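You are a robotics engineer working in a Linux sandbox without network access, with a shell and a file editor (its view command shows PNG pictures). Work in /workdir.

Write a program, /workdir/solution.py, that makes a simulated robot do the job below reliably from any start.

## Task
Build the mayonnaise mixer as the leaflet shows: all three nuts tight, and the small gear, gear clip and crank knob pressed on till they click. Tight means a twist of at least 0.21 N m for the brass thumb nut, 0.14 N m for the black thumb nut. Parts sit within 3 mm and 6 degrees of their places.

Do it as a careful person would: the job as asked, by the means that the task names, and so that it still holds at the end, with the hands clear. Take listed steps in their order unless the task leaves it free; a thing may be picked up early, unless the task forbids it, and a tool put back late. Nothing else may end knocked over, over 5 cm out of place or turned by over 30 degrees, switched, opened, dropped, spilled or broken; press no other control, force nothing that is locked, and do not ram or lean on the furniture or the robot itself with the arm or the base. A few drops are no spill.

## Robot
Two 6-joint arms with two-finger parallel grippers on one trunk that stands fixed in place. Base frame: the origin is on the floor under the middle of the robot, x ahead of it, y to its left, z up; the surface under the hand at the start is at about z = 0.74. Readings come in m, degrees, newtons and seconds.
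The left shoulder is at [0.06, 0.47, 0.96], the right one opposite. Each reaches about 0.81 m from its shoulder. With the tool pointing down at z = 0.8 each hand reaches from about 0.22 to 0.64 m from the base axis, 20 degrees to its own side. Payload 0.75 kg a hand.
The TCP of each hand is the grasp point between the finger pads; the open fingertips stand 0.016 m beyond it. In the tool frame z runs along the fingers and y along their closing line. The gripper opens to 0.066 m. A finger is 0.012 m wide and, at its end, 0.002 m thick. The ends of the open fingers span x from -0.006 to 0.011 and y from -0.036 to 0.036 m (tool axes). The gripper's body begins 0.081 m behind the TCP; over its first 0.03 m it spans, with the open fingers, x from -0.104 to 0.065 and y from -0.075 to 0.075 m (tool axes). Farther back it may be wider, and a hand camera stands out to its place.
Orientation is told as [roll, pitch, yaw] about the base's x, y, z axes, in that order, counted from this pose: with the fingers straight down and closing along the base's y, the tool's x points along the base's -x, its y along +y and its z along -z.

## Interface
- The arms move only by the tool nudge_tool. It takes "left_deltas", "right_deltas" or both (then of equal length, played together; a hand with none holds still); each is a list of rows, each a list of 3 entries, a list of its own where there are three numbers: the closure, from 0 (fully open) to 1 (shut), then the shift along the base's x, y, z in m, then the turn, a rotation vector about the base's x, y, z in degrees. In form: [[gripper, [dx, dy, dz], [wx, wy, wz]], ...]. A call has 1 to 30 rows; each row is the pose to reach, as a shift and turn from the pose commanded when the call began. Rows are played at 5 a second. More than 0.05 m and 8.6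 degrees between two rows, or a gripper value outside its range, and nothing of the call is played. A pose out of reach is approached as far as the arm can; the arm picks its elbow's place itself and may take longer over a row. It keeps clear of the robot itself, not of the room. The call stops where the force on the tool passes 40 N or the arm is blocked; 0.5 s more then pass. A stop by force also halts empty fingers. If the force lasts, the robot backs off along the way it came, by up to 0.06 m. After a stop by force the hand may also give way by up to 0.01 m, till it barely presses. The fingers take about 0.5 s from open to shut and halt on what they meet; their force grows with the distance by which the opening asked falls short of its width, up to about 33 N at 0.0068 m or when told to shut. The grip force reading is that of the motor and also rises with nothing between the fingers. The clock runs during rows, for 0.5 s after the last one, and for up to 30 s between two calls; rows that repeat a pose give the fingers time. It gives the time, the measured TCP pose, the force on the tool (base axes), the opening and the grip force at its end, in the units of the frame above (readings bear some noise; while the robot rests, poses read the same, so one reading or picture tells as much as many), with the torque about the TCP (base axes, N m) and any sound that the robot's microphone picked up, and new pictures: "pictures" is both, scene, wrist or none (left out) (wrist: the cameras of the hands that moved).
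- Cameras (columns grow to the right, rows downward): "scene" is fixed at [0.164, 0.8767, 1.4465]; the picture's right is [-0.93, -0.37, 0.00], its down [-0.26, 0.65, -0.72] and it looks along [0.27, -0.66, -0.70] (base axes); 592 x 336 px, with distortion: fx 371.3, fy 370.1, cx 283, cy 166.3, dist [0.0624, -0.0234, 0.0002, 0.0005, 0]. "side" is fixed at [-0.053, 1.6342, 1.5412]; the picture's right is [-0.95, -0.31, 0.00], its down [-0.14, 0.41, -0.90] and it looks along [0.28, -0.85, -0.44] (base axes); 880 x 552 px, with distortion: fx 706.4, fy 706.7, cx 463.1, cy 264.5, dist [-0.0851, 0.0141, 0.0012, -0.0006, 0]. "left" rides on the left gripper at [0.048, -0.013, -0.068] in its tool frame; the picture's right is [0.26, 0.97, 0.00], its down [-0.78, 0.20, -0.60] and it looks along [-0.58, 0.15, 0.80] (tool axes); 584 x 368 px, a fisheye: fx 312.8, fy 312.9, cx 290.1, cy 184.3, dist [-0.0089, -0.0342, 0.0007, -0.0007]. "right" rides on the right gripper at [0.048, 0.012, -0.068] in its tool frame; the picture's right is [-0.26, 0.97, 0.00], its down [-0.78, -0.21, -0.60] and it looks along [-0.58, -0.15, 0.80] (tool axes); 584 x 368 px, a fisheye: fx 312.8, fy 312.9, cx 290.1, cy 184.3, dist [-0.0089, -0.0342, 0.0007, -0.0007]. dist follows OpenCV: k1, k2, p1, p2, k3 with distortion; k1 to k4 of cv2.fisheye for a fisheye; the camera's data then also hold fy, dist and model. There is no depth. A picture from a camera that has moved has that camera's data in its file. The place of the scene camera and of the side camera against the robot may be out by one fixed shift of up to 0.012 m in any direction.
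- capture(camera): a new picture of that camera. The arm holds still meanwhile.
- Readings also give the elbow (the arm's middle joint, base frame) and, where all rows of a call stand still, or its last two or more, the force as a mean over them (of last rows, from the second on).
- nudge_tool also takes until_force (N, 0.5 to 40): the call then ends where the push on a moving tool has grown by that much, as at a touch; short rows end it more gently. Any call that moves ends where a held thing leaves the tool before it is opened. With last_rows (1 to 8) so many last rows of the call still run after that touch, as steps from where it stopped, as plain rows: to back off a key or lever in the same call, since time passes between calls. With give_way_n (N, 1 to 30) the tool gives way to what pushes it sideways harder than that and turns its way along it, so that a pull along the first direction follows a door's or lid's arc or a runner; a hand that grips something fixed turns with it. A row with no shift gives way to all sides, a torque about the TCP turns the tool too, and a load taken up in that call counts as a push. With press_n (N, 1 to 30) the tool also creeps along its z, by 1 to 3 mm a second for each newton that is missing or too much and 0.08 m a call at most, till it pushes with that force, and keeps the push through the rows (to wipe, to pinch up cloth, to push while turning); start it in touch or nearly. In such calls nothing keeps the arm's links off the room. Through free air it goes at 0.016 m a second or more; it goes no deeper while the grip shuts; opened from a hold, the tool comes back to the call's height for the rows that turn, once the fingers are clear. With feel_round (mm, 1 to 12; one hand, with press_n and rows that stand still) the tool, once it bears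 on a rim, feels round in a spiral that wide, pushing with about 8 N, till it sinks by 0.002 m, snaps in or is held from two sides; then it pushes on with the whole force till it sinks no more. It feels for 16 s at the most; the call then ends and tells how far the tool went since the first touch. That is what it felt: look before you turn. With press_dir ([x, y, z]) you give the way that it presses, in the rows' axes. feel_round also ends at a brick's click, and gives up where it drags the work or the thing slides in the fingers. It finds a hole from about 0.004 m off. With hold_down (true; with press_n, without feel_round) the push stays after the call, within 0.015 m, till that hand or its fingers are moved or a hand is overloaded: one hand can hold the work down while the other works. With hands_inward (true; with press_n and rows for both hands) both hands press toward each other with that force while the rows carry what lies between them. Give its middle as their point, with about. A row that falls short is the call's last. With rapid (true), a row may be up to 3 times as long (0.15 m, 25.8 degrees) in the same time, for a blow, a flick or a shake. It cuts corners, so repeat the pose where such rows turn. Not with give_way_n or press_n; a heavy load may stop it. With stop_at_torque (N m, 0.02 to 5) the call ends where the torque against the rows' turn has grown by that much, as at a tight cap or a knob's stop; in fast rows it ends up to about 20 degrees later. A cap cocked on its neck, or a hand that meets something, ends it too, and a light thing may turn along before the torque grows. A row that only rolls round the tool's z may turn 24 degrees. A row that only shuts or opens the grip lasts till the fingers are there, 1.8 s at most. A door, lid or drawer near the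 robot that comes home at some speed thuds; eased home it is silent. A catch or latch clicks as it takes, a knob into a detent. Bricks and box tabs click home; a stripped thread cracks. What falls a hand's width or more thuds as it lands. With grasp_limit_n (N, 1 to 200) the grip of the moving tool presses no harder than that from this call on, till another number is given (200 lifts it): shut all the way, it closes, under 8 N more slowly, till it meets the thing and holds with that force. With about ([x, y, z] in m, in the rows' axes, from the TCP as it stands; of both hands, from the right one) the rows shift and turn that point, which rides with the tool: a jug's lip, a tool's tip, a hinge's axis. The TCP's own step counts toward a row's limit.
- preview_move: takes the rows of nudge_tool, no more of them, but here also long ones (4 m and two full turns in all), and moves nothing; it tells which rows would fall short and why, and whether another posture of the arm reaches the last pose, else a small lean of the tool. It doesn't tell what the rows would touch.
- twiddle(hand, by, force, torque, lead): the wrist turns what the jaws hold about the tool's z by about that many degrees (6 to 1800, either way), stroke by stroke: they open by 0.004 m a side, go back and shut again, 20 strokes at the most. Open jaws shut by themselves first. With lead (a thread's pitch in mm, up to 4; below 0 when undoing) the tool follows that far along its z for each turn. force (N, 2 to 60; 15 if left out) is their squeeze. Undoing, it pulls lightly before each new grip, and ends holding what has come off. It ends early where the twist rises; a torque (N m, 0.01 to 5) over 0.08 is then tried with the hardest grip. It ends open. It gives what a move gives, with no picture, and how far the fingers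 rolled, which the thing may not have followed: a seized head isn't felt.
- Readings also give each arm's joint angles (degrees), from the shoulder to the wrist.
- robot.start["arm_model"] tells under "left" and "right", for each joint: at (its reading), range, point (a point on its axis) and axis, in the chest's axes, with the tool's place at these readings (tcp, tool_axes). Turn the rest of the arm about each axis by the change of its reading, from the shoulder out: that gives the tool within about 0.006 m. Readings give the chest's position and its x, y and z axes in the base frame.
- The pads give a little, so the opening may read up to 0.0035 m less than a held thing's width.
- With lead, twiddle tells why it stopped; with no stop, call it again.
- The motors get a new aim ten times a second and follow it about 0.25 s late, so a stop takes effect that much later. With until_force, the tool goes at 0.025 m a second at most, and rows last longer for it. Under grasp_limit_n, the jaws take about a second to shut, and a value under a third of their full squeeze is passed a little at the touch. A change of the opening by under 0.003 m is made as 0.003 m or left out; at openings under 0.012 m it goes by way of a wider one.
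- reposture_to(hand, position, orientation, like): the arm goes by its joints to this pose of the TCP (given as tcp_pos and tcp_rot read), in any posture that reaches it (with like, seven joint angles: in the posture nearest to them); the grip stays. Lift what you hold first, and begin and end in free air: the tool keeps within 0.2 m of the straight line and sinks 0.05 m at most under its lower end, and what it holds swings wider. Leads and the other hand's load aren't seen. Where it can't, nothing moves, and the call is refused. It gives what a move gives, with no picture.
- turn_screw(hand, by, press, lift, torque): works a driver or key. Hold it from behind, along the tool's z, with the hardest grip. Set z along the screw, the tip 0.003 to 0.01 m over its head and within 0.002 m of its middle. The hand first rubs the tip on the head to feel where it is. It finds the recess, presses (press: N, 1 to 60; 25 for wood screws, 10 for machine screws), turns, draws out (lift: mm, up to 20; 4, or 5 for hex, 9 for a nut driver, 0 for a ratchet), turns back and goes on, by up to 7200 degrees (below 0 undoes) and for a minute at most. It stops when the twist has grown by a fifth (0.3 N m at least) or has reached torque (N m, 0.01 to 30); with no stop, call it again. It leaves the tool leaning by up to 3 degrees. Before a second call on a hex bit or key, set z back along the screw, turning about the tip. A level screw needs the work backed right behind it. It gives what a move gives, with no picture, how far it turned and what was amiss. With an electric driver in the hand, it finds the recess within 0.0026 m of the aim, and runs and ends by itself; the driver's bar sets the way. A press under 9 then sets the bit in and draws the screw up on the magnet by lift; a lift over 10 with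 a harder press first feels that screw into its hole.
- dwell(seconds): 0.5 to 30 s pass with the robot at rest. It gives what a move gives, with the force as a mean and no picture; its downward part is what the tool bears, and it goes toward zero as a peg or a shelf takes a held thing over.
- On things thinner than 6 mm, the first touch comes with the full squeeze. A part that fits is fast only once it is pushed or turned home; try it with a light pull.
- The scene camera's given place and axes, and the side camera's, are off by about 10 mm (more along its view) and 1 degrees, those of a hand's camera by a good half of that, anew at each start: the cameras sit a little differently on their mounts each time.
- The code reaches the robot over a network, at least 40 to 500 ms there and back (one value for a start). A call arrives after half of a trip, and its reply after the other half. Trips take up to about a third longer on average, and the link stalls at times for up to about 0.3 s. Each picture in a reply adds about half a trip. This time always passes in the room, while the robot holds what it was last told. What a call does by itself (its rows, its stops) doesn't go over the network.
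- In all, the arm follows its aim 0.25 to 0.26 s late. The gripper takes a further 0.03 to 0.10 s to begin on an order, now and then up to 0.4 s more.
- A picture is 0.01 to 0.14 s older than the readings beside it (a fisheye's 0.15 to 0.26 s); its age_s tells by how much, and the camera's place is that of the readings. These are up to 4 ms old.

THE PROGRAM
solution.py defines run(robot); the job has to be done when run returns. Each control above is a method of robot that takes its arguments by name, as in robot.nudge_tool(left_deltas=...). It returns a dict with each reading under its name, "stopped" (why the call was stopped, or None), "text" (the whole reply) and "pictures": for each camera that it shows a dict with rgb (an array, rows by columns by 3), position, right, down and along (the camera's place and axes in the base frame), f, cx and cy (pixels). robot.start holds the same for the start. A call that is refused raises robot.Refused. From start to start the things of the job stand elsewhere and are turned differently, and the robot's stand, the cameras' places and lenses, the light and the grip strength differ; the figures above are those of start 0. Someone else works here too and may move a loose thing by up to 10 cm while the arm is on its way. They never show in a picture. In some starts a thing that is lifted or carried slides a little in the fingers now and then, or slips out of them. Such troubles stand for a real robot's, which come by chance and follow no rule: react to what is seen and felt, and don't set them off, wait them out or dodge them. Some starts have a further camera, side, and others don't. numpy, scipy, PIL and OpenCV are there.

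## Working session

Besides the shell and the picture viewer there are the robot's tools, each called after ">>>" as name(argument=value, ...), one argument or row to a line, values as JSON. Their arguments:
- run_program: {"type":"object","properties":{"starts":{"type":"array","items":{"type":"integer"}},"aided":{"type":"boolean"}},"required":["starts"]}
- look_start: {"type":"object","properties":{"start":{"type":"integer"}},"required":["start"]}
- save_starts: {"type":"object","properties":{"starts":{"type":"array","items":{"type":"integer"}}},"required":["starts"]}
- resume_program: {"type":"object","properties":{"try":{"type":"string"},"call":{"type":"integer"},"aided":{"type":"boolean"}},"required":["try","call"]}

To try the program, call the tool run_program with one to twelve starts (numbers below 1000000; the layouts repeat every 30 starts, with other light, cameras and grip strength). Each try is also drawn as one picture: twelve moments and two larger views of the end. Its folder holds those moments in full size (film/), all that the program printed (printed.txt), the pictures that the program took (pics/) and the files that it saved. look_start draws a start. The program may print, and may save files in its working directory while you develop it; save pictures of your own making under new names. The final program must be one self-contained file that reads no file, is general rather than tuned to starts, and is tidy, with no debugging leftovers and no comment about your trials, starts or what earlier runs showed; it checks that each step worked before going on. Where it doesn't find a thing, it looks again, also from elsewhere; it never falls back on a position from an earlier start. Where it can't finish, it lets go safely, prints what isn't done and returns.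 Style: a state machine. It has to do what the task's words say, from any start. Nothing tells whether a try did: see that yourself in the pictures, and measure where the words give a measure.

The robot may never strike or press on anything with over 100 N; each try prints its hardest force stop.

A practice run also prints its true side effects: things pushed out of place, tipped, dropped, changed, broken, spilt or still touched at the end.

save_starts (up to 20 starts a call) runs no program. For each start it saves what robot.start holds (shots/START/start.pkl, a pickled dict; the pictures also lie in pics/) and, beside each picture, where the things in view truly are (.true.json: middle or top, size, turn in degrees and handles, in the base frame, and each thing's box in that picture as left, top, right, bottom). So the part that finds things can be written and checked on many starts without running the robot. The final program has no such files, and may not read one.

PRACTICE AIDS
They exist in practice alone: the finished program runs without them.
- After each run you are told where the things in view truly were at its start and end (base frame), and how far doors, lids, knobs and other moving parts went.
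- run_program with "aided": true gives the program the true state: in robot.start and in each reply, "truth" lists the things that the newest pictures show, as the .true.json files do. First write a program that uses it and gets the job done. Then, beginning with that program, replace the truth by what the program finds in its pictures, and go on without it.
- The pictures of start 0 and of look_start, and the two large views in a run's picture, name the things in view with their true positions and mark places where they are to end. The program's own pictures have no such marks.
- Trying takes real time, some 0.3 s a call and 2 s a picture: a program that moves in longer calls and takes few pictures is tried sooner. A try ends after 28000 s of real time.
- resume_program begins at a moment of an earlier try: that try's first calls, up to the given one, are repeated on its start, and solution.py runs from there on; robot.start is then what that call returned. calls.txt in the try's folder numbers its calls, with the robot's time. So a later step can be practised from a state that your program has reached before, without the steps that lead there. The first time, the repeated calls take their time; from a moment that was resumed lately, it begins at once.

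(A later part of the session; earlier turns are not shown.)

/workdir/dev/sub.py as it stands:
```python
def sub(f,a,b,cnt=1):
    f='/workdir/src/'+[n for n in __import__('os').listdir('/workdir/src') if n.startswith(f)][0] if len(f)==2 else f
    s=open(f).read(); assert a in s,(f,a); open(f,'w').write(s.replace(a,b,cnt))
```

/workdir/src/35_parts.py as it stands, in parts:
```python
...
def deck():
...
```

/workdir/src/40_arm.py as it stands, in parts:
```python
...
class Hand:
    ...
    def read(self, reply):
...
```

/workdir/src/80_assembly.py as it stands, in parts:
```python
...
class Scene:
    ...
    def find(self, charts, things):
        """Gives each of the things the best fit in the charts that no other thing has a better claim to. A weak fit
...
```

```bash
cd /workdir; grep -n "self.find(" src/*.py; grep -n "def find" src/*.py; cat dev/lint.py; wc -l src/*
```

```text
src/80_assembly.py:182:        self.find(charts, things, [(cup.part.shape, cup.place) for cup in self.things if 'dripper' in cup.part.name and self.deck.placed])
src/60_calibration.py:20:def find_mixer(pictures):
src/65_finding.py:290:def find_leaflet(views):
src/80_assembly.py:150:    def find(self, charts, things):
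src/80_assembly.py:448:    def find_base(self):
import ast,builtins,re,symtable
src=open('/workdir/solution.py').read(); tree=ast.parse(src)
top=symtable.symtable(src,'s','exec'); G={s.get_name() for s in top.get_symbols() if s.is_assigned() or s.is_imported() or s.is_namespace()}
def walk(t):
    for s in t.get_symbols():
        if s.is_global() and s.is_referenced() and s.get_name() not in G and not hasattr(builtins,s.get_name()): print('undefined',s.get_name(),t.get_name())
    for c in t.get_children(): walk(c)
walk(top)
for f in ast.walk(tree):
    if isinstance(f,ast.FunctionDef):
        st={n.id for n in ast.walk(f) if isinstance(n,ast.Name) and isinstance(n.ctx,ast.Store)}|{a.arg for a in f.args.args}
        ld={n.id for n in ast.walk(f) if isinstance(n,ast.Name) and isinstance(n.ctx,ast.Load)}
        for v in st-ld-{'_','self'}: print('unused var',f.name,v)
        if len(re.findall(r'\b'+f.name+r'\b',src))<2 and not f.name.startswith('__'): print('unused def',f.name)
for g in G:
    if len(re.findall(r'\b'+g+r'\b',src))<2: print('unused global',g)
attrs={n.attr for n in ast.walk(tree) if isinstance(n,ast.Attribute) and isinstance(n.ctx,ast.Store)}-{n.attr for n in ast.walk(tree) if isinstance(n,ast.Attribute) and isinstance(n.ctx,ast.Load)}
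print('unread attrs',attrs); print('long',[(i+1,len(l)) for i,l in enumerate(src.split('\n')) if len(l)>150])
print(re.findall(r'.*\b(?:note|checkpoint|truth|open|LOG)\(.*',src))
   113 src/10_geometry.py
   324 src/20_vision.py
    81 src/30_shapes.py
   194 src/35_parts.py
   229 src/40_arm.py
   175 src/50_planning.py
    96 src/60_calibration.py
   298 src/65_finding.py
   187 src/70_handling.py
   799 src/80_assembly.py
  2496 total
```

```bash
cd /workdir; cat src/80_assembly.py
```

```text
# ----------------------------------------------------------------------------
# The job, as a state machine: each state is a method that gives the next one.
# ----------------------------------------------------------------------------
PITCH, THREAD = 1.25, 7.5    # of the nuts: how far they sink in a turn, and in all
FREE_TURN = 2070    # the degrees that a nut turns before it comes near its seat
TIGHT = {'brass nut': 0.21, 'black nut': 0.14}    # N m
SEARCH_ORDER = (('deck', 'large gear', 'collar', 'middle gear'), ('lemon dripper', 'oil dripper', 'knob', 'brass nut'),
                ('jar',), ('beater',), ('small gear', 'black nut', 'needle', 'clip'))
MOST_SETBACKS, MOST_STOPOVERS = 20, 10    # for one thing
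MOST_PULL = 38.0    # how far the base may be drawn from where it stood


@dataclass(eq=False)
class Thing:
    """One of the kit's parts, and its step in the leaflet."""
    part: Part
    parent: object    # the thing that it sits on
    seat: np.ndarray    # its pose on that thing
    depth: float    # how far it slides on or in
    rise: float    # how far over its seat it is clear of everything
    joint: str
    pose: np.ndarray = None    # None while it is in a hand or hasn't been found
    placed: bool = False
    fast: bool = False
    done: bool = False
    turned: float = 0.0
    stops: float = 0.0    # how often the twist has ended a stroke
    fell: bool = False
    setbacks: int = 0
    searches: int = 0
    tries: int = 0    # how often it was to be taken from where it is
    stopovers: int = 0
    misfits: int = 0    # how often it didn't go on
    doubts: int = 0    # how often it was found wanting in its place
    missed_at: tuple = ()    # the spots where it was looked for in vain
    missed_by: tuple = ()    # the tool poses in which the fingers failed to take it

    @property
    def place(self):
        return self.parent.pose @ self.seat

    @property
    def middle(self):
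        return apply(self.pose, self.part.middle)

    @property
    def tilts(self):
        return tuple(sorted({*self.part.tilts, *(self.part.tumbles if self.fell or len(self.missed_at) + self.searches > 2 else ())}))


def kit():
    """The things in the order of the leaflet's steps."""
    def thing(name, parent, at, depth, joint='rest', rise=0):
        things.append(Thing(PARTS[name], parent, pose(at), depth, max(depth, rise) + 12, joint))
        return things[-1]
    base = Thing(PARTS['base'], None, None, 0, 0, 'rest', np.eye(4), placed=True, fast=True, done=True)
    things = [base]
    jar = thing('jar', base, (0, 0, BASE_TOP), 5)
    thing('beater', jar, (0, 0, 5), 20.5)
    thing('collar', jar, (0, 0, 68), 7)
    deck = thing('deck', base, (0, 0, POST_TOP), 23)
    for at in POSTS[:2]:
        thing('brass nut', base, (*at, POST_TOP + 10), 11.1, 'screw')
    thing('small gear', deck, (0, 0, 10), 16, 'press')
    thing('middle gear', deck, (33.1, 0, 10), 18)
    thing('clip', deck, (33.1, 0, 20), 8, 'press')
    crank = thing('large gear', deck, (93.8, 0, 10), 32)
    thing('black nut', deck, (93.8, 0, 32), 10, 'screw')
    thing('knob', crank, (*CRANK_PIN, 10), 12.5, 'press')
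    cups = [thing(name, deck, (-28, y, -1.3), 11.1) for name, y in (('oil dripper', 24), ('lemon dripper', -24))]
    for cup in cups:
        thing('needle', cup, (0, 0, 10), 14, rise=40)
    return things


def thread_height(nut):
    return nut.place[2, 3] + max(THREAD - PITCH * nut.turned / 360, 0)


class Scene:
    """What is known of the table, and the looking that keeps it known."""

    def __init__(self, robot):
        self.hands = [Hand(robot, name) for name in SIDE]
        self.hand = self.hands[1]
        self.things = kit()
        self.base, self.deck, self.crank, self.knob = map(self.named, ('base', 'deck', 'large gear', 'knob'))
        self.clutter = upright(ROOM_FOR_PARTS, ROOM_FOR_LEAFLET)
        self.home = self.base.middle    # where the base stood at first
        self.slid = np.zeros(3)    # how far it has been drawn since the tray was last seen
        self.mixer_lost = False

    def named(self, name):
        return next(thing for thing in self.things if thing.part.name == name)

    def missing(self):
        return [thing for thing in self.things if thing.pose is None]

    def shapes(self, *but):
        return [(thing.part.shape, thing.pose) for thing in self.things if thing.pose is not None and thing not in but]

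    def hiders(self, *but):
        return upright(*STANDS) + self.shapes(*but)

    def obstacles(self, *but):
        robot = pose(np.mean([hand.errors[:3] - hand.shoulder for hand in self.hands], 0))
        return upright(*SURFACES) + [(ROBOT_PLATE, robot)] + self.clutter + self.hiders(*but)

    def neighbours(self, thing, within):
        """The loose things next to one, the nearest first."""
        gaps = {other: distances(apply(other.pose, other.part.shape.skin), [(thing.part.shape, thing.pose)], within).min()
                for other in self.things if other is not thing and other.pose is not None and not other.placed}
        return sorted((other for other in gaps if gaps[other] < within), key=gaps.get)

    def use(self, hand):
        """Makes room for that hand."""
        if self.hand is not hand:
            park(self.hand, self.obstacles())
        self.hand = hand

    def look_at(self, at, distance, count=1, steepness=0.85, but=None):
        """Pictures of a spot from several sides, as near to that distance as a hand can get."""
        obstacles, hiders = self.obstacles(), self.hiders(but)
        for further in (0, 45, 105, 180):
            for hand in sorted(self.hands, key=lambda hand: norm(hand.errors[:2] - at[:2]) - 120 * (hand is self.hand)):
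                q, sides = lookouts(hand, at, distance + further, obstacles)
                if len(q) < 20:
                    continue
                self.use(hand)
                hidden = np.any([shape.hides(apply(inv(T), at + 200 * sides), apply(inv(T), at)) for shape, T in hiders], 0)
                views, cost = [], 5 * np.abs(sides[:, 2] - steepness) + 4 * hidden
                for _ in range(count):
                    if clearance(hand.tool[None], OPEN_GRIPPER, obstacles)[0] > 8:
                        hand.set_opening(FULL_OPENING)
                    choice = np.argmin(cost + 0.3 * effort(hand, q))
                    views.append(look_from(hand, q[choice], obstacles))
                    cost += 3 * np.maximum(0, 1 - angle(sides, sides[choice]) / 45)
                return views
        return []

    def look_over(self, xs, ys, distance, steepness):
        """Pictures of the table at a grid of spots, from well above what may lie there."""
        known, self.clutter = self.clutter, self.clutter + upright(ROOM_FOR_PARTS)
        try:
            return [view for k, y in enumerate(ys[::-SIDE[self.hand.name]]) for x in xs[::(-1) ** k]
                    for view in self.look_at(np.array([x, y, 0]), distance, steepness=steepness)]
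        finally:
            self.clutter = known

    def find(self, charts, things):
        """Gives each of the things the best fit in the charts that no other thing has a better claim to. A weak fit
        has to wait for a second search, among fewer spots. The deck's coloured rings may deceive, as the clutter does."""
        decoys = self.clutter + [(cup.part.shape, cup.place) for cup in self.things if 'dripper' in cup.part.name and self.deck.placed]
        for names, least in product(SEARCH_ORDER, (0.4, 0.2)):
            wanted, claims = [thing for thing in things if thing.part.name in names and thing.pose is None], []
            for part, thing in {thing.part: thing for thing in wanted}.items():
                count = sum(other.part is part for other in wanted) + len(thing.missed_at)
                for fit in (fit for chart in charts for fit in search_chart(chart, part, count, self.hiders() + self.clutter, thing.tilts)):
                    doubts = sum(norm(apply(fit.pose, part.middle) - at) < 25 for at in thing.missed_at)
                    doubts += 2 * overlaps(part, fit.pose, decoys) + 0.5 * (off_tray(apply(fit.pose, part.middle)) > 70)
                    claims.append((fit.score * 0.7 ** doubts, part, rested(part, fit.pose, self.shapes())))
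            for score, part, T in sorted(claims, key=lambda claim: -claim[0]):
                thing = next((thing for thing in wanted if thing.part is part and thing.pose is None), None)
                note('claim', part.name, score, apply(T, part.middle), bool(thing)) if score > least and not overlaps(part, T, self.shapes()) else 0
                if thing and score > least and not overlaps(part, T, self.shapes()):
                    thing.pose = T

    def search(self, things, around=None):
        """Looks for the things round a spot, or over the whole table."""
        if around is None:
            views = self.look_over((-125, 0, 140), np.linspace(-520, 580, 9), 250, (0.95, 0.85, 0.75)[things[0].searches % 3])
            low, high = (-203, -680), (340, 760)
        else:
            x, y, _ = around
            views = self.look_over((x - 55, x + 55), (y - 60, y + 60), 230, 1.0)
            low, high = (max(x - 170, -203), y - 170), (x + 170, y + 170)
        charts = []
        if things[0].fell and self.deck.placed and (around is None or norm((around - self.deck.middle)[:2]) < 170):
            views += self.look_at(self.deck.middle, 220, 3, 0.95)
            charts.append(Chart(views, (-130, -160), (150, 160), self.shapes(), DECK_TOP))
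        charts += [Chart(views, low, high, self.shapes(), height=height) for height in (9, 58)]
        self.find(charts, things, [(cup.part.shape, cup.place) for cup in self.things if 'dripper' in cup.part.name and self.deck.placed])

    def spot(self, thing, views, least=0.33):
        """Looks for a loose thing close to where it was last seen. False if it isn't there."""
        part, others = thing.part, self.hiders(thing)
        fit = best_fit(views, part, [(1.0, thing.pose)] + search_near(views, part, thing.middle, 14, others, thing.tilts), others)
        note('spot', part.name, fit.score, fit.count, apply(fit.pose, part.middle) - thing.middle, angle(fit.pose[:3, 2], Z), above_ground(part, fit.pose, others))
        if fit.score > least:
            thing.pose = rested(part, fit.pose, others)
        return fit.score > least

    def in_place(self, thing, views):
        """The fit of a thing that has been put in its place. A needle may lean any way in its dripper, and the knob
        may have turned the crank."""
        guesses = [thing.pose]
        if thing.part.name == 'needle':
            guesses += list(thing.place @ spin(2, np.arange(0, 360, 60)) @ spin(1, 3.5))
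        if thing is self.knob:
            guesses += list(self.crank.pose @ spin(2, np.arange(-24, 25, 6)) @ thing.seat)
        fit = max((refit(views, thing.part, T, self.hiders(thing), 2.5, 3) for T in guesses), key=lambda fit: fit.score)
        if thing is self.knob and fit.score > 0.4:
            self.turn_crank(apply(fit.pose, thing.part.middle))
        return fit

    def move_mixer(self, step):
        for thing in self.things:
            if thing.placed:
                thing.pose = step @ thing.pose

    def follow_mixer(self, views):
        """Allows for a slip of the base on the tray; the deck shows it best once it is on. False if it isn't seen."""
        root = self.deck if self.deck.done else self.base
        shape, others = root.part.shape, self.hiders(root)

        def best(starts, reach):
            fits = [fit_shape(views, shape, T, [4, 4, 1.5, 0.2, 0.2, 1.5], reach, others) for T in starts]
            return max(fits, key=lambda fit: fit.score)
        fit = max(best([root.pose], 8), best([root.pose], 18), key=lambda fit: fit.score)
        if fit.score < 0.65:
            x, y, way = grid((-10, 0, 10), (-10, 0, 10), np.arange(-15, 16, 5))
            fit = best([fit.pose, best(root.pose @ shift(x, y) @ spin(2, way), 14).pose], 8)
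        note('mixer', fit.score, fit.count, twist(fit.pose, root.pose), 'base', self.base.pose[:2, 3], heading(self.base.pose[:3, 0]))
        if fit.score < 0.5 or fit.count < 130:
            return False
        step = levelled(fit.pose) @ inv(levelled(root.pose))
        if np.linalg.norm(apply(step, BASE.skin) - BASE.skin, axis=1).max() > 1.8:
            self.move_mixer(step)
        for view in views:
            view.pose = root.pose @ inv(fit.pose) @ view.pose
        return True

    def follow_tray(self, views):
        """Allows for the tray having slid along with the base. False if it isn't seen."""
        fits = [fit_shape(views, TRAY, pose(share * self.slid), [8, 8, 1.5, 0.2, 0.2, 2], 14, self.shapes()) for share in np.linspace(0, 1, 5)]
        fit = max(fits, key=lambda fit: fit.score)
        note('tray', fit.score, fit.count, twist(fit.pose, np.eye(4)), self.slid)
        if fit.score > 0.4:
            self.move_tray(levelled(fit.pose))
        return fit.score > 0.4

    def move_tray(self, step):
        """As places are told from the tray, it is all else that shifts."""
        back = inv(step)
        for hand in self.hands:
            hand.errors[:4] = *apply(back, hand.errors[:3]), hand.errors[3] + heading(back[:3, 0])
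        for thing in self.things:
            if thing.pose is not None and (thing.placed or off_tray(thing.middle) > 0):
                thing.pose = back @ thing.pose
        self.clutter, self.home, self.slid = [(shape, back @ T) for shape, T in self.clutter], apply(back, self.home), np.zeros(3)

    def follow_crank(self, views):
        """Sees where the crank's pin is while that is bare, as the large gear is free to turn."""
        gear, others = self.crank, self.hiders(self.crank)
        if gear.placed and not self.knob.placed:
            fit = turned_to_pin(views, gear.part, refit(views, gear.part, gear.pose, others).pose, others)
            note('crank', fit.score, heading(fit.pose[:3, 0]), heading(gear.pose[:3, 0]))
            if fit.score > 0.4:
                gear.pose = gear.pose @ spin(2, heading(fit.pose[:3, 0]) - heading(gear.pose[:3, 0]))

    def turn_crank(self, toward):
        """Allows for the crank's pin having gone round to that point. Gives the pin's shift."""
        before = self.knob.place[:3, 3]
        self.crank.pose = self.crank.pose @ spin(2, heading(apply(inv(self.crank.pose), toward)))
        return self.knob.place[:3, 3] - before

    def takes(self, thing, obstacles):
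        """The holds that take the thing. One that is like a failed one costs more."""
        poses = thing.pose @ thing.part.spins
        tools = poses @ np.array([grip.pose for grip in thing.part.grips])[:, None]
        alike = sum((np.abs(tools[..., :3, 1] @ T[:3, 1]) > 0.92) & (tools[..., :3, 2] @ T[:3, 2] > 0.96) for T in thing.missed_by)
        return holds(self.hands, thing.part, poses, LIFT, obstacles, 0.5, 2.5 * alike)

    def can_take(self, thing, obstacles):
        return min(hold.cost for hold in self.takes(thing, obstacles)) < 12
< truncated lines 276-529 >
..._over(self, goal, rise, higher=12):
        """Carries the part to that height over a pose, and sees how it is held then."""
        hand = self.hand
        travel(hand, hand.joints_for(tool_for(hand, goal, rise + higher)), self.scene.obstacles())
        for _ in range(3):
            go_straight(hand, tool_for(hand, goal, rise), 8, rest=2, pictures='wrist')
            if measure_load(hand, self.thing.part, self.grip) < 3:
                break

    def put_down(self):
        hand, goal = self.hand, self.goal
        self.bring_over(goal, 20)
        hand.steer(tool_for(hand, goal, 5), hand.load[1][:3, 3])
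        hand.steer(tool_for(hand, goal, -1), hand.load[1][:3, 3], 2.0, touching=True)
        if height_over(hand, goal) > 0.5:
            bear_down(hand, goal, 2.5)
        note('put down', twist(hand.tool @ hand.load[1], goal))
        self.thing.stopovers += self.thing is self.step
        self.let_go()
        return self.choose_part

    def carry_part(self):
        scene, thing, hand, grip = self.scene, self.thing, self.hand, self.grip
        (goals, extra), parent = self.goals_of(thing), thing.parent
        cost = access(hand, goals @ inv(hand.load[1]), grip.opening, thing.rise, scene.obstacles()) + extra
        unlike_plan = np.linalg.norm(goals[:, :3, 0] - self.goal[:3, 0], axis=1)
        seat = inv(parent.pose) @ goals[cost.argmin() if np.isfinite(cost.min()) else unlike_plan.argmin()]
        self.bring_over(parent.pose @ seat, thing.rise, 45 if thing.part.name == 'collar' else 12)
        if thing.misfits:
            scene.follow_mixer([hand.view()])
        fit = fit_shape([hand.view()], parent.part.shape, parent.pose, [1, 1, 0.3, 0.3, 0.3, 0.3], 6, scene.hiders(parent), pivot=seat[:3, 3])
        note('parent', fit.score, fit.count, twist(fit.pose @ seat, parent.pose @ seat))
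        self.goal = (fit.pose if fit.score > 0.35 else parent.pose) @ seat
        return self.fit_part

    # Fitting it

    def fit_part(self):
        scene, thing, hand = self.scene, self.thing, self.hand
        self.clicks = hand.clicks
        entered = THREAD + 1.4 if thing.joint == 'screw' else max(thing.depth - 3.3, 1.6)
        if not slide_on(hand, self.goal, thing.depth, entered + min(0.4 * thing.misfits, 1.2), 9 if thing is scene.knob else 6):
            thing.misfits += 1
            raise Trouble(f'the {thing.part.name} does not go on')
        if thing is scene.knob:
            self.goal = pose(scene.turn_crank((hand.tool @ hand.load[1])[:3, 3])) @ self.goal
        return {'rest': self.seat_part, 'press': self.press_part, 'screw': self.start_nut}[thing.joint]

    def let_go(self):
        hand = self.hand
        self.thing.pose, hand.load = hand.tool @ hand.load[1], None
        ease(hand)
        work_fingers(hand, self.grip.opening)
        back_off(hand)

    def seat_part(self):
        thing = self.thing
        push_home(self.hand, self.goal, 2.5)
        if height_over(self.hand, self.goal) > min(thing.depth / 2, 5.5):
            raise Trouble(f'the {thing.part.name} does not go home')
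        thing.placed = thing.fast = True
        self.let_go()
        return self.check_part

    def press_part(self):
        thing, hand = self.thing, self.hand
        push_home(hand, self.goal, 3.5)
        if height_over(hand, self.goal) > min(thing.depth / 2 + 0.5, 5.5):
            raise Trouble(f'the {thing.part.name} does not go home')
        thing.placed, thing.fast = True, press_down(hand, self.goal, np.arange(9, hand.squeeze, 4), self.clicks)
        self.let_go()
        thing.pose = self.goal
        return self.check_part

    def press_top(self):
        """Presses the part home with the fingertips, which takes no grip."""
        scene, thing = self.scene, self.thing
        top = thing.pose @ shift(z=thing.part.shape.skin[:, 2].max())
        tools, corners = pressing_tools(top)
        costs = (angle(tools[:, :3, 2], -Z) / 35) ** 2 + [access(hand, shift(z=3) @ tools, 3, 15, scene.obstacles()) for hand in scene.hands]
        k, choice = np.unravel_index(costs.argmin(), costs.shape)
        if not np.isfinite(costs.min()):
            raise Trouble(f'there is no way to press the {thing.part.name}')
        hand, tool, corner = scene.hands[k], tools[choice], corners[choice]
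        scene.use(hand)
        hand.set_opening(3)
        view = look_from(hand, hand.joints_for(shift(z=18) @ tool), scene.obstacles())
        fit = refit([view], thing.part, thing.pose, scene.hiders(thing), 1.0, 0.3)
        note('top', hand.name, angle(tool[:3, 2], -Z), fit.score, twist(fit.pose, thing.pose))
        tool = pose(fit.pose[:3, 3] - thing.pose[:3, 3]) @ tool
        hand.steer(shift(z=4) @ tool, corner)
        hand.settle(shift(z=4) @ tool, corner)
        hand.steer(tool, corner, 2.0, touching=True)
        hand.load = Shape(), pose(corner)
        try:
            thing.fast = press_down(hand, tool @ pose(corner), (5, 12, 18, 24, 30, 35), hand.clicks)
        finally:
            hand.load = None
        go_straight(hand, shift(z=25) @ hand.tool, 8)
        if not thing.fast:
            self.doubt('did not click', thing.pose)
        return self.check_part

    def start_nut(self):
        """Turns the nut onto its thread as far as the hand can from where it is."""
        thing, hand, goal = self.thing, self.hand, self.goal
        centre, G = shift(z=height_over(hand, goal)) @ goal, inv(hand.load[1])
        _, begin, length = best_stroke(hand, centre, G, self.grip.width, self.scene.obstacles())
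        thing.placed, thing.stops, thing.turned = True, 0, float(np.clip(length - begin % 360, 0, 180))
        note('first stroke', begin, length, thing.turned, height_over(hand, goal))
        if thing.turned:
            sweep(hand, centre, G, 0, -thing.turned, PITCH * thing.turned / 360, touching=True, push=hand.pushing(-2 * Z, hand.load[1][:3, 3]))
        self.let_go()
        thing.pose = shift(z=THREAD - PITCH * thing.turned / 360) @ goal
        return self.check_part

    def reach_for_nut(self):
        """Brings the fingers round the nut in the way that gives the best strokes."""
        scene, thing, part = self.scene, self.thing, self.thing.part
        if self.wants_pull():
            return self.pull_base
        obstacles, centre = scene.obstacles(thing), thing.pose
        hand, grip, (_, begin, length) = max(
            ((hand, grip, best_stroke(hand, centre, grip.pose, grip.opening, obstacles))
             for hand in scene.hands for grip in part.grips if grip.opening > grip.width + 10 and abs(grip.lean) < 80),
            key=lambda way: way[2][0] - 0.6 * way[1].cost + 0.2 * (way[0] is self.hand))
        note('strokes', hand.name, grip.lean, length, hand.joints_for(centre @ spin(2, np.array([begin, begin - length / 2, begin - length])) @ grip.pose)[:, 2])
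        if length < 20:
            raise Trouble(f'there is no room to turn the {part.name}')
        scene.use(hand)
        hand.set_opening(grip.opening)
        view = look_from(hand, hand.joints_for(centre @ spin(2, begin) @ grip.pose @ shift(z=-STANDOFF)), scene.obstacles())
        fit = refit([view], part, centre, scene.hiders(thing), 1.0, 0.5)
        note('nut', fit.score, twist(fit.pose, centre))
        self.goal = pose((*(fit.pose if fit.score > 0.3 else centre)[:2, 3], thread_height(thing)), centre[:3, :3])
        self.grip, self.stroke = grip, (begin, length)
        go_straight(hand, self.goal @ spin(2, begin) @ grip.pose, 6)
        return self.turn_nut

    def turn_nut(self):
        """Makes one stroke. The nut is tight once the twist has ended several, or the fingers have long slid on it at
        their hardest grip. Near the seat the strokes are slow, since the hand swings back by what it overruns a stop,
        and the last motion is forward. If the nut draws the fingers aside, it is looked at anew."""
        thing, hand, grip, centre, (begin, length) = self.thing, self.hand, self.grip, self.goal, self.stroke
        tool = centre @ spin(2, begin) @ grip.pose
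        hand.settle(tool, (0, 0, 10), 2.0, 2, 3.0)
        work_fingers(hand, 0)
        if not holding(hand, grip):
            raise Trouble(f'the fingers missed the {thing.part.name}')
        centre[:2, 3] += 0.7 * tool[:2, 1] * apply(inv(tool) @ hand.tool, (0, 0, 10))[1]
        slow = thing.stops or thing.turned > FREE_TURN - 10
        stroke = min(length, 35 if slow else FREE_TURN - thing.turned)
        torque = TIGHT[thing.part.name] * (1.17 if thing.turned < FREE_TURN + 300 else 1.03) if slow else 0.16
        reply = sweep(hand, centre, grip.pose, begin, begin - stroke, PITCH * stroke / 360, 2.0 if slow else 7.8,
                      touching=True, stop_at_torque=torque)
        turned = wrap(begin - stroke / 2 - heading((inv(centre) @ hand.tool @ inv(grip.pose))[:3, 0])) + stroke / 2
        thing.turned += turned
        if 'torque' in (reply['stopped'] or ''):
            thing.stops += 1 if slow else 0.5
        elif thing.turned < FREE_TURN:
            thing.stops = 0
        thing.fast = thing.stops + (turned < 15) + max(thing.turned - FREE_TURN, 0) / 330 >= 3
        centre[2, 3] = thing.pose[2, 3] = thread_height(thing)
        note('stroke', turned, thing.turned, thing.stops, twist(hand.tool, centre @ spin(2, begin - turned) @ grip.pose)[:3], centre[:2, 3] - thing.pose[:2, 3], reply[hand.name + '_torque'][2], hand.squeeze, str(reply['stopped'])[:16], reply.get('heard', ''), yaw_of(thing))
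        if thing.fast:
            sweep(hand, centre, grip.pose, begin - turned, begin - turned - 6, pace=2.0, touching=True)
            note('last bit', hand.reply[hand.name + '_torque'][2], hand.reply.get('heard', ''), yaw_of(thing))
        work_fingers(hand, grip.opening)
        if thing.fast or norm(centre[:2, 3] - thing.pose[:2, 3]) > 5:
            back_off(hand)
            return self.check_part
        sweep(hand, centre, grip.pose, begin - turned, begin, pace=16, rapid=True)
        return self.turn_nut

    # Checking it

    def check_part(self):
        """Sees that the part is in its place; a click has told that already. One that isn't fast is made fast."""
        scene, thing, part = self.scene, self.thing, self.thing.part
        views = scene.look_at(thing.middle, 150 + 0.3 * part.size, 2, (0.8, 0.9, 0.7)[thing.setbacks % 3], thing)
        if thing is not scene.deck:
            scene.follow_mixer(views)
        scene.follow_crank(views)
        fit = scene.in_place(thing, views)
        off, tilt = fit.pose[:3, 3] - thing.place[:3, 3], angle(fit.pose[:3, 2], Z)
        note('CHECK', part.name, fit.score, fit.count, off, tilt, truth_of(self, thing))
        least, aside, lean = (0.38, 6.5, 9) if part.name == 'needle' else (0.3, 4.5, 6)
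        if thing.fast and thing.joint == 'press':
            off[:] = 0
        elif fit.score < least or norm(off[:2]) > aside or tilt > lean or off[2] > 3 + THREAD * (thing.joint == 'screw'):
            self.doubt('is not in its place', fit.pose if fit.score > least else None)
        elif thing.fast and off[2] > 3:
            thing.fast, thing.stops, thing.turned = False, 0, FREE_TURN - 360 * (off[2] - 2) / PITCH
            raise Trouble(f'the {part.name} is not down')
        thing.done = thing.fast
        off[2] *= not thing.fast
        thing.pose = thing.place if thing is scene.deck else pose(thing.place[:3, 3] + off) @ spin(2, heading(fit.pose[:3, 0]))
        return self.choose_part if thing.done else self.reach_for_nut if thing.joint == 'screw' else self.press_top

    def inspect(self):
        """The first needle stands loose while the second goes in beside it, so it is checked once more."""
        self.inspected, self.scene.named('needle').done = True, False
        return self.choose_part

    def doubt(self, fault, seen):
        """Has the mixer looked at anew, and a needle's dripper. A part that is found wanting twice is taken anew
        from where it is seen, and so is the needle that it held."""
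        scene, thing = self.scene, self.thing
        thing.doubts += 1
        scene.mixer_lost = thing is not scene.deck
        if thing.part.name == 'needle':
            thing.parent.done = False
        if thing.doubts % 2 == 0:
            for lost in [thing] + [other for other in scene.things if other.parent is thing and other.placed]:
                lost.missed_at, lost.fell = (lost.middle,), True
                lost.pose, lost.placed, lost.fast, lost.done = seen if lost is thing else None, False, False, False
        raise Trouble(f'the {thing.part.name} {fault}')

    # Setbacks, and the end

    def recover(self):
        """Gets the hand clear, and goes on from how things are."""
        scene, thing, hand = self.scene, self.thing, self.hand
        if thing is None:
            return self.locate_mixer
        if hand.load and holding(hand, self.grip) and not thing.placed:
            ease(hand)
            back_off(hand)
            self.mishaps += 1
            return self.change_hold if self.mishaps % 3 == 0 else self.put_down if self.stopover else self.carry_part
        if hand.load:
            thing.fell, thing.missed_at = True, (apply(hand.tool @ hand.load[1], thing.part.middle),)
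        if hand.closure == 1:
            hand.load, thing.fell = None, True
            work_fingers(hand, self.grip.opening)
        if clearance(hand.tool[None], moving_points(hand), scene.obstacles())[0] < 15:
            back_off(hand)
        return self.choose_part

    def change_hold(self):
        """Has the part put down on a free spot to be taken anew, if the hand can get to one, and the mixer looked at."""
        scene, hand, part = self.scene, self.hand, self.thing.part
        poses = np.concatenate([resting_poses(part, tilt, scene.hiders() + scene.clutter).reshape(-1, 4, 4) for tilt in part.rests])
        costs = access(hand, poses @ inv(hand.load[1]), self.grip.opening, LIFT, scene.obstacles()) if len(poses) else [np.inf]
        if np.isfinite(min(costs)):
            self.goal, self.stopover, scene.mixer_lost = poses[np.argmin(costs)], True, True
        return self.put_down if self.stopover else self.carry_part

    def give_up(self):
        """Puts down what the hand holds: on a free spot, or else where it was taken."""
        hand = self.hand
        if hand.load and holding(hand, self.grip):
            back_off(hand)
            self.goal = self.taken
            self.change_hold()
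            self.put_down()
        elif hand.closure == 1:
            hand.load = None
            work_fingers(hand, self.grip.opening)
            back_off(hand)
        return self.finish

    def finish(self):
        park(self.hand, self.scene.obstacles())


def run(robot):
    job = Assembly(robot)
    job.run(job.locate_mixer)
    left = [thing.part.name for thing in job.scene.things if not thing.done]
    print('Not done: ' + ', '.join(left) + '.' if left else 'The mixer is built.')
```

```bash
cd /workdir; python3 - <<'E'
exec(open('/workdir/dev/sub.py').read())
sub('80',"self.find(charts, things, [(cup.part.shape, cup.place) for cup in self.things if 'dripper' in cup.part.name and self.deck.placed])","self.find(charts, things)")
E
sed -n 276,530p src/80_assembly.py
```

```text
    def pull_steps(self):
        """The shifts of the base that there is room for, beginning with none. The tray goes along for half the way at least."""
        loose = np.vstack([apply(T, shape.skin) for shape, T in self.hiders(*(thing for thing in self.things if thing.placed))])
        steps = spin(2, np.arange(90, 271, 5))[:, None, :3, 0] * np.arange(4, 2 * MOST_PULL, 2)[:, None]
        gap = min(distances(loose, base_among(self.shapes()), 10).min() - 1, 9)
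        room = np.array([[distances(loose - step / 2, base_among(self.shapes()), 10).min() > gap for step in row] for row in steps])
        near_home = np.linalg.norm(steps + self.base.middle - self.home, axis=2) < MOST_PULL
        return np.vstack([np.zeros(3), steps[np.cumprod(room, 1).astype(bool) & near_home]])

    def pull_for_crank(self):
        """The shift of the base that brings the crank's axle into easy reach. None if there is no need, or little to gain."""
        steps = self.pull_steps()
        axle = apply(self.base.pose, (*POSTS[2], 0)) + steps
        far = np.min([np.linalg.norm(axle[:, :2] - hand.errors[:2], axis=1) for hand in self.hands], 0)
        cost = np.maximum(far, EASY_REACH) + 0.2 * np.linalg.norm(steps, axis=1)
        return steps[cost.argmin()] if cost[0] > max(cost.min() + 10, HARD_REACH) else None

    def pull_from(self, thing):
        """The shift of the base that leaves most room round a thing beside the tray. None if that is of no use."""
        steps = self.pull_steps()
        posts = apply(self.base.pose, [(*at, 0) for at in POSTS]) + steps[:, None]
        room = np.linalg.norm((posts - thing.middle)[..., :2], axis=2).min(1)
        return steps[room.argmax()] if off_tray(thing.middle) > 0 and room[0] < min(room.max() - 10, 120) else None


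class Assembly:
    def __init__(self, robot):
        self.robot = robot
        self.scene = Scene(robot)
        self.step = self.scene.things[0]    # the thing whose turn it is
        self.thing = self.grip = self.taken = self.goal = None    # the thing in work, its grip, and where it comes from and goes to
        self.stopover = self.inspected = False
        self.mishaps = 0    # since the part in the hand was taken
        self.clicks = self.pulls = 0
        self.pull = None    # the shift that the base is to make
        self.stroke = 0, 0    # on a nut: where it begins, and its length

    @property
    def hand(self):
        return self.scene.hand

    def run(self, state):
        while state:
            note('STATE', state.__name__, self.step.part.name)
            checkpoint((self, state.__name__), state.__name__)
            try:
                state = state()
            except (Trouble, self.robot.Refused) as trouble:
                print(f'Setback: {trouble}.')
                note('SETBACK', trouble)
                self.step.setbacks += 1
                over = self.step.setbacks - MOST_SETBACKS
                state = self.recover if over < 0 else self.give_up if over < 3 else None

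    # Getting to know the arms and the table

    def locate_mixer(self):
        """Finds the base roughly with all cameras. Before another look, one of the hands goes elsewhere."""
        hands, pictures = self.scene.hands, self.robot.start['pictures']
        if self.step.setbacks:
            park(hands[self.step.setbacks % 2], upright(*SURFACES, ROOM_FOR_PARTS))
            pictures = {name: self.robot.capture(camera=name)['pictures'][name] for name in pictures}
        origin = find_mixer(pictures.values())
        for hand in hands:
            hand.expect(origin)
        return self.calibrate_arms

    def calibrate_arms(self):
        for hand in self.scene.hands:
            self.scene.use(hand)
            calibrate(hand, self.scene.obstacles())
        return self.survey

    def survey(self):
        scene = self.scene
        views = scene.look_over((-115, 105), np.linspace(-480, 540, 9), 260, 1.0)
        for hand in scene.hands:
            hand.cast[:] = colour_cast([view for view in views if view.hand is hand])
        charts, leaflet = [Chart(views, (-205, -580), (300, 720), scene.shapes(), height=height) for height in (9, 58)], find_leaflet(views)
        scene.clutter = upright(ROOM_FOR_LEAFLET) if leaflet is None else [(LEAFLET.shape, leaflet)]
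        scene.find(charts, [thing for thing in scene.things if thing.part.name in SEARCH_ORDER[0]])
        scene.clutter += charts[0].cloth(scene.hiders())
        scene.find(charts, scene.missing())
        if scene.missing():
            scene.search(scene.missing())
        for first, second in zip(scene.things, scene.things[1:]):
            if first.part is second.part and second.pose is not None and first.middle[1] < second.middle[1]:
                first.pose, second.pose = second.pose, first.pose
        return self.choose_part

    # Finding the next part

    def choose_part(self):
        """The next part is that of the next step. Before the deck goes on, what it would shut in is moved."""
        scene = self.scene
        waiting = [thing for thing in scene.things if not thing.done]
        if not waiting:
            return self.finish if self.inspected else self.inspect
        self.step = self.thing = step = waiting[0]
        if scene.mixer_lost:
            return self.find_base
        if self.wants_pull():
            return self.pull_base
        if step.placed:
            return self.check_part
        if step is scene.deck:
            mixer = [(BASE, scene.base.pose), (step.part.shape, step.place)]
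            for thing in waiting[1:]:
                if thing.pose is not None and not thing.stopovers and distances(thing.middle[None], mixer[:1], 90)[0] < 80:
                    if not scene.can_take(thing, upright(*SURFACES) + mixer):
                        return self.set_aside(thing)
        return self.search_part if step.pose is None else self.look_at_part

    def set_aside(self, thing):
        self.thing = thing
        thing.stopovers += 1
        return self.look_at_part

    def look_at_part(self):
        """Looks closely at the part, and if it doesn't show, from further off, where the hand shades it less."""
        scene, thing = self.scene, self.thing
        misses, thing.tries = len(thing.missed_at), thing.tries + 1
        for look in range(2 if thing.tries <= 4 else 0):
            steepness = (0.75, 0.85, 0.95)[(misses + thing.tries + look) % 3]
            views = scene.look_at(thing.middle, 125 + 50 * look + 0.43 * thing.part.size, 2, steepness, thing)
            if views and scene.spot(thing, views, 0.33 if look else max(0.33 - 0.02 * misses, 0.26)):
                for other in scene.neighbours(thing, 45):
                    if other.part.size < 200:
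                        scene.spot(other, views)
                return self.plan_move
        thing.missed_at, thing.pose, thing.tries = thing.missed_at + (thing.middle,), None, 0
        raise Trouble(f'the {thing.part.name} is not where it was')

    def search_part(self):
        """Looks round the spot where the part was, and every other time over the whole table."""
        scene, thing = self.scene, self.thing
        thing.searches += 1
        scene.search([thing], thing.missed_at[-1] if thing.missed_at and thing.searches % 2 else None)
        if thing.pose is None:
            raise Trouble(f'the {thing.part.name} is not to be seen')
        return self.look_at_part

    # Shifting the base, where the hands lack reach or room

    def wants_pull(self, thing=None):
        """Whether to draw the base away from that thing, or else to bring the crank's end within reach."""
        if self.pulls > 3 or not (thing or self.step.part.name in ('large gear', 'black nut')):
            return False
        self.pull = self.scene.pull_from(thing) if thing else self.scene.pull_for_crank()
        return self.pull is not None

    def pull_base(self):
        """Draws the base a little nearer by one of its posts."""
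        scene, base, grips = self.scene, self.scene.base, self.scene.base.part.grips
        self.pulls += 1
        ends = (base.pose, scene.obstacles()), (pose(self.pull) @ base.pose, scene.obstacles(*(thing for thing in scene.things if thing.placed)))
        costs = np.array([sum(grip_costs(hand, grips, T[None], 0, obstacles, 0.5)[:, 0] for T, obstacles in ends) for hand in scene.hands])
        costs += [grip.cost + angle((grip.touch - base.part.middle) * (1, 1, 0), self.pull) / 25 for grip in grips]
        k, choice = np.unravel_index(costs.argmin(), costs.shape)
        hand, grip = scene.hands[k], grips[choice]
        note('pull', hand.name, self.pull, costs.min(), grip.touch, grip.lean, heading(grip.pose[:3, 2]))
        if np.isfinite(costs.min()):
            self.thing, self.grip = base, grip
            scene.use(hand)
            seen = grasp(hand, base.part, grip, base.pose, scene.obstacles(), scene.hiders(base))
            scene.slid, scene.mixer_lost = drag(hand, apply(inv(hand.tool) @ seen, grip.touch), self.pull), True
            scene.move_mixer(pose(scene.slid))
            work_fingers(hand, grip.opening)
            back_off(hand)
        return self.choose_part

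    def find_base(self):
        scene, steepness = self.scene, (0.9, 0.8, 0.97)[self.step.setbacks % 3]
        if scene.slid.any() and not scene.follow_tray(scene.look_over((-20,), SIDE[self.hand.name] * np.array([220, 380]), 280, steepness)):
            raise Trouble('the tray is not where it was')
        views = scene.look_at(apply(scene.base.pose, (20, 0, POST_TOP)), 220, 2, steepness, scene.deck)
        if not scene.follow_mixer(views):
            raise Trouble('the mixer is not where it was')
        note('BASE', truth_of(self, scene.deck), yaw_of(scene.deck))
        scene.follow_crank(views)
        scene.mixer_lost = False
        return self.choose_part

    # Moving it

    def goals_of(self, thing):
        """The poses that the thing may have in its place, and what speaks against each. The crank's pin is to
        point ahead as in the leaflet, unless that is too far for the hands."""
        if thing.part.name != 'large gear':
            return thing.place @ thing.part.spins, 0.0
        ways = np.arange(0, 360, 30)
        goals = thing.place @ spin(2, ways)
        far = np.min([np.linalg.norm(apply(goals, (*CRANK_PIN, 0))[:, :2] - hand.errors[:2], axis=1) for hand in self.scene.hands], 0)
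        return goals, 7.0 * (ways > 0) + np.maximum(far - 735, 0) / 4

    def plan_move(self):
        """Takes the part straight to its place if one hand can do that well, else by way of the tray."""
        scene, thing, part = self.scene, self.thing, self.thing.part
        takes = scene.takes(thing, scene.obstacles())
        if not np.isfinite(min(hold.cost for hold in takes)):
            return self.make_room
        obstacles, direct = scene.obstacles(thing), np.inf
        if thing is self.step:
            goals, extra = self.goals_of(thing)
            extra = extra + np.array([[np.inf if grip.lean == ENDWISE else 0] for grip in part.grips])
            gives = holds(scene.hands, part, goals, thing.rise, obstacles + [(part.shape, goals[0])], 1.0, extra)
            take, give = min(zip(takes, gives), key=lambda pair: pair[0].cost + pair[1].cost)
            direct, self.goal, self.stopover = take.cost + give.cost, give.pose, False
            note('plan', take.hand.name, direct, 'least', min(hold.cost for hold in takes), min(hold.cost for hold in gives), 'lean', take.grip.lean, take.grip.touch, take.grip.opening)
        else:
            gives = [Hold(grip.cost, hand, grip, None) for hand in scene.hands for grip in part.grips]
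            obstacles += [(Shape().tube(90, 0, 160), shift(*at[:2])) for at in (scene.base.middle, self.step.middle)]
        ideal = min(hold.cost for hold in takes) + min(hold.cost for hold in gives)
        if direct > ideal + 3.5 + 3 * thing.stopovers and thing.stopovers < MOST_STOPOVERS:
            cost, first, rest = plan_stopover(part, takes, gives, scene.hiders(thing) + scene.clutter, obstacles)
            note('stopover', cost, first and (first.hand.name, first.grip.lean, rest[:3, 3].round(), angle(rest[:3, 2], Z).round()))
            if cost < direct + 2.5 - 3 * thing.stopovers:
                take, self.goal, self.stopover, direct = first, rest, True, cost
        if not np.isfinite(direct):
            raise Trouble(f'there is no way to move the {part.name}')
        scene.use(take.hand)
        self.grip, thing.pose = take.grip, take.pose
        return self.take_part

    def make_room(self):
        """Sets aside a neighbour that keeps the fingers from the part, or draws the base away from it."""
        scene, thing = self.scene, self.thing
        near = [other for other in scene.neighbours(thing, 110) if other is not self.step and other.stopovers < 3]
        for group in [[other] for other in near] + [near[:2], near]:
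            if group and scene.can_take(thing, scene.obstacles(*group)):
                for other in group:
                    if scene.can_take(other, scene.obstacles()):
                        return self.set_aside(other)
        if self.wants_pull(thing):
            thing.stopovers = 0
            return self.pull_base
        thing.tries += 1
        raise Trouble(f'there is no way to take the {thing.part.name}')

    def take_part(self):
        scene, thing, part, hand, grip = self.scene, self.thing, self.thing.part, self.hand, self.grip
        thing.missed_by += thing.pose @ grip.pose,
        self.taken = grasp(hand, part, grip, thing.pose, scene.obstacles(), scene.hiders(thing))
        hand.load = part.shape, squared(inv(hand.tool) @ self.taken, grip)
        thing.pose, thing.missed_at, thing.searches, thing.tries = None, (), 0, 0
        lifted = shift(z=np.array([LIFT / 2, LIFT])) @ hand.tool
        overhung = thing.fell and clearance(lifted, gripper_points(hand.opening), scene.obstacles()).min() < 0
        go_straight(hand, hand.tool @ shift(z=-STANDOFF) if overhung else lifted[1], 8, rest=2, pictures='wrist')
        measure_load(hand, part, grip)
        thing.missed_by, self.mishaps = (), 0
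        return self.put_down if self.stopover else self.carry_part

    def bring_over(self, goal, rise, higher=12):
        """Carries the part to that height over a pose, and sees how it is held then."""
```

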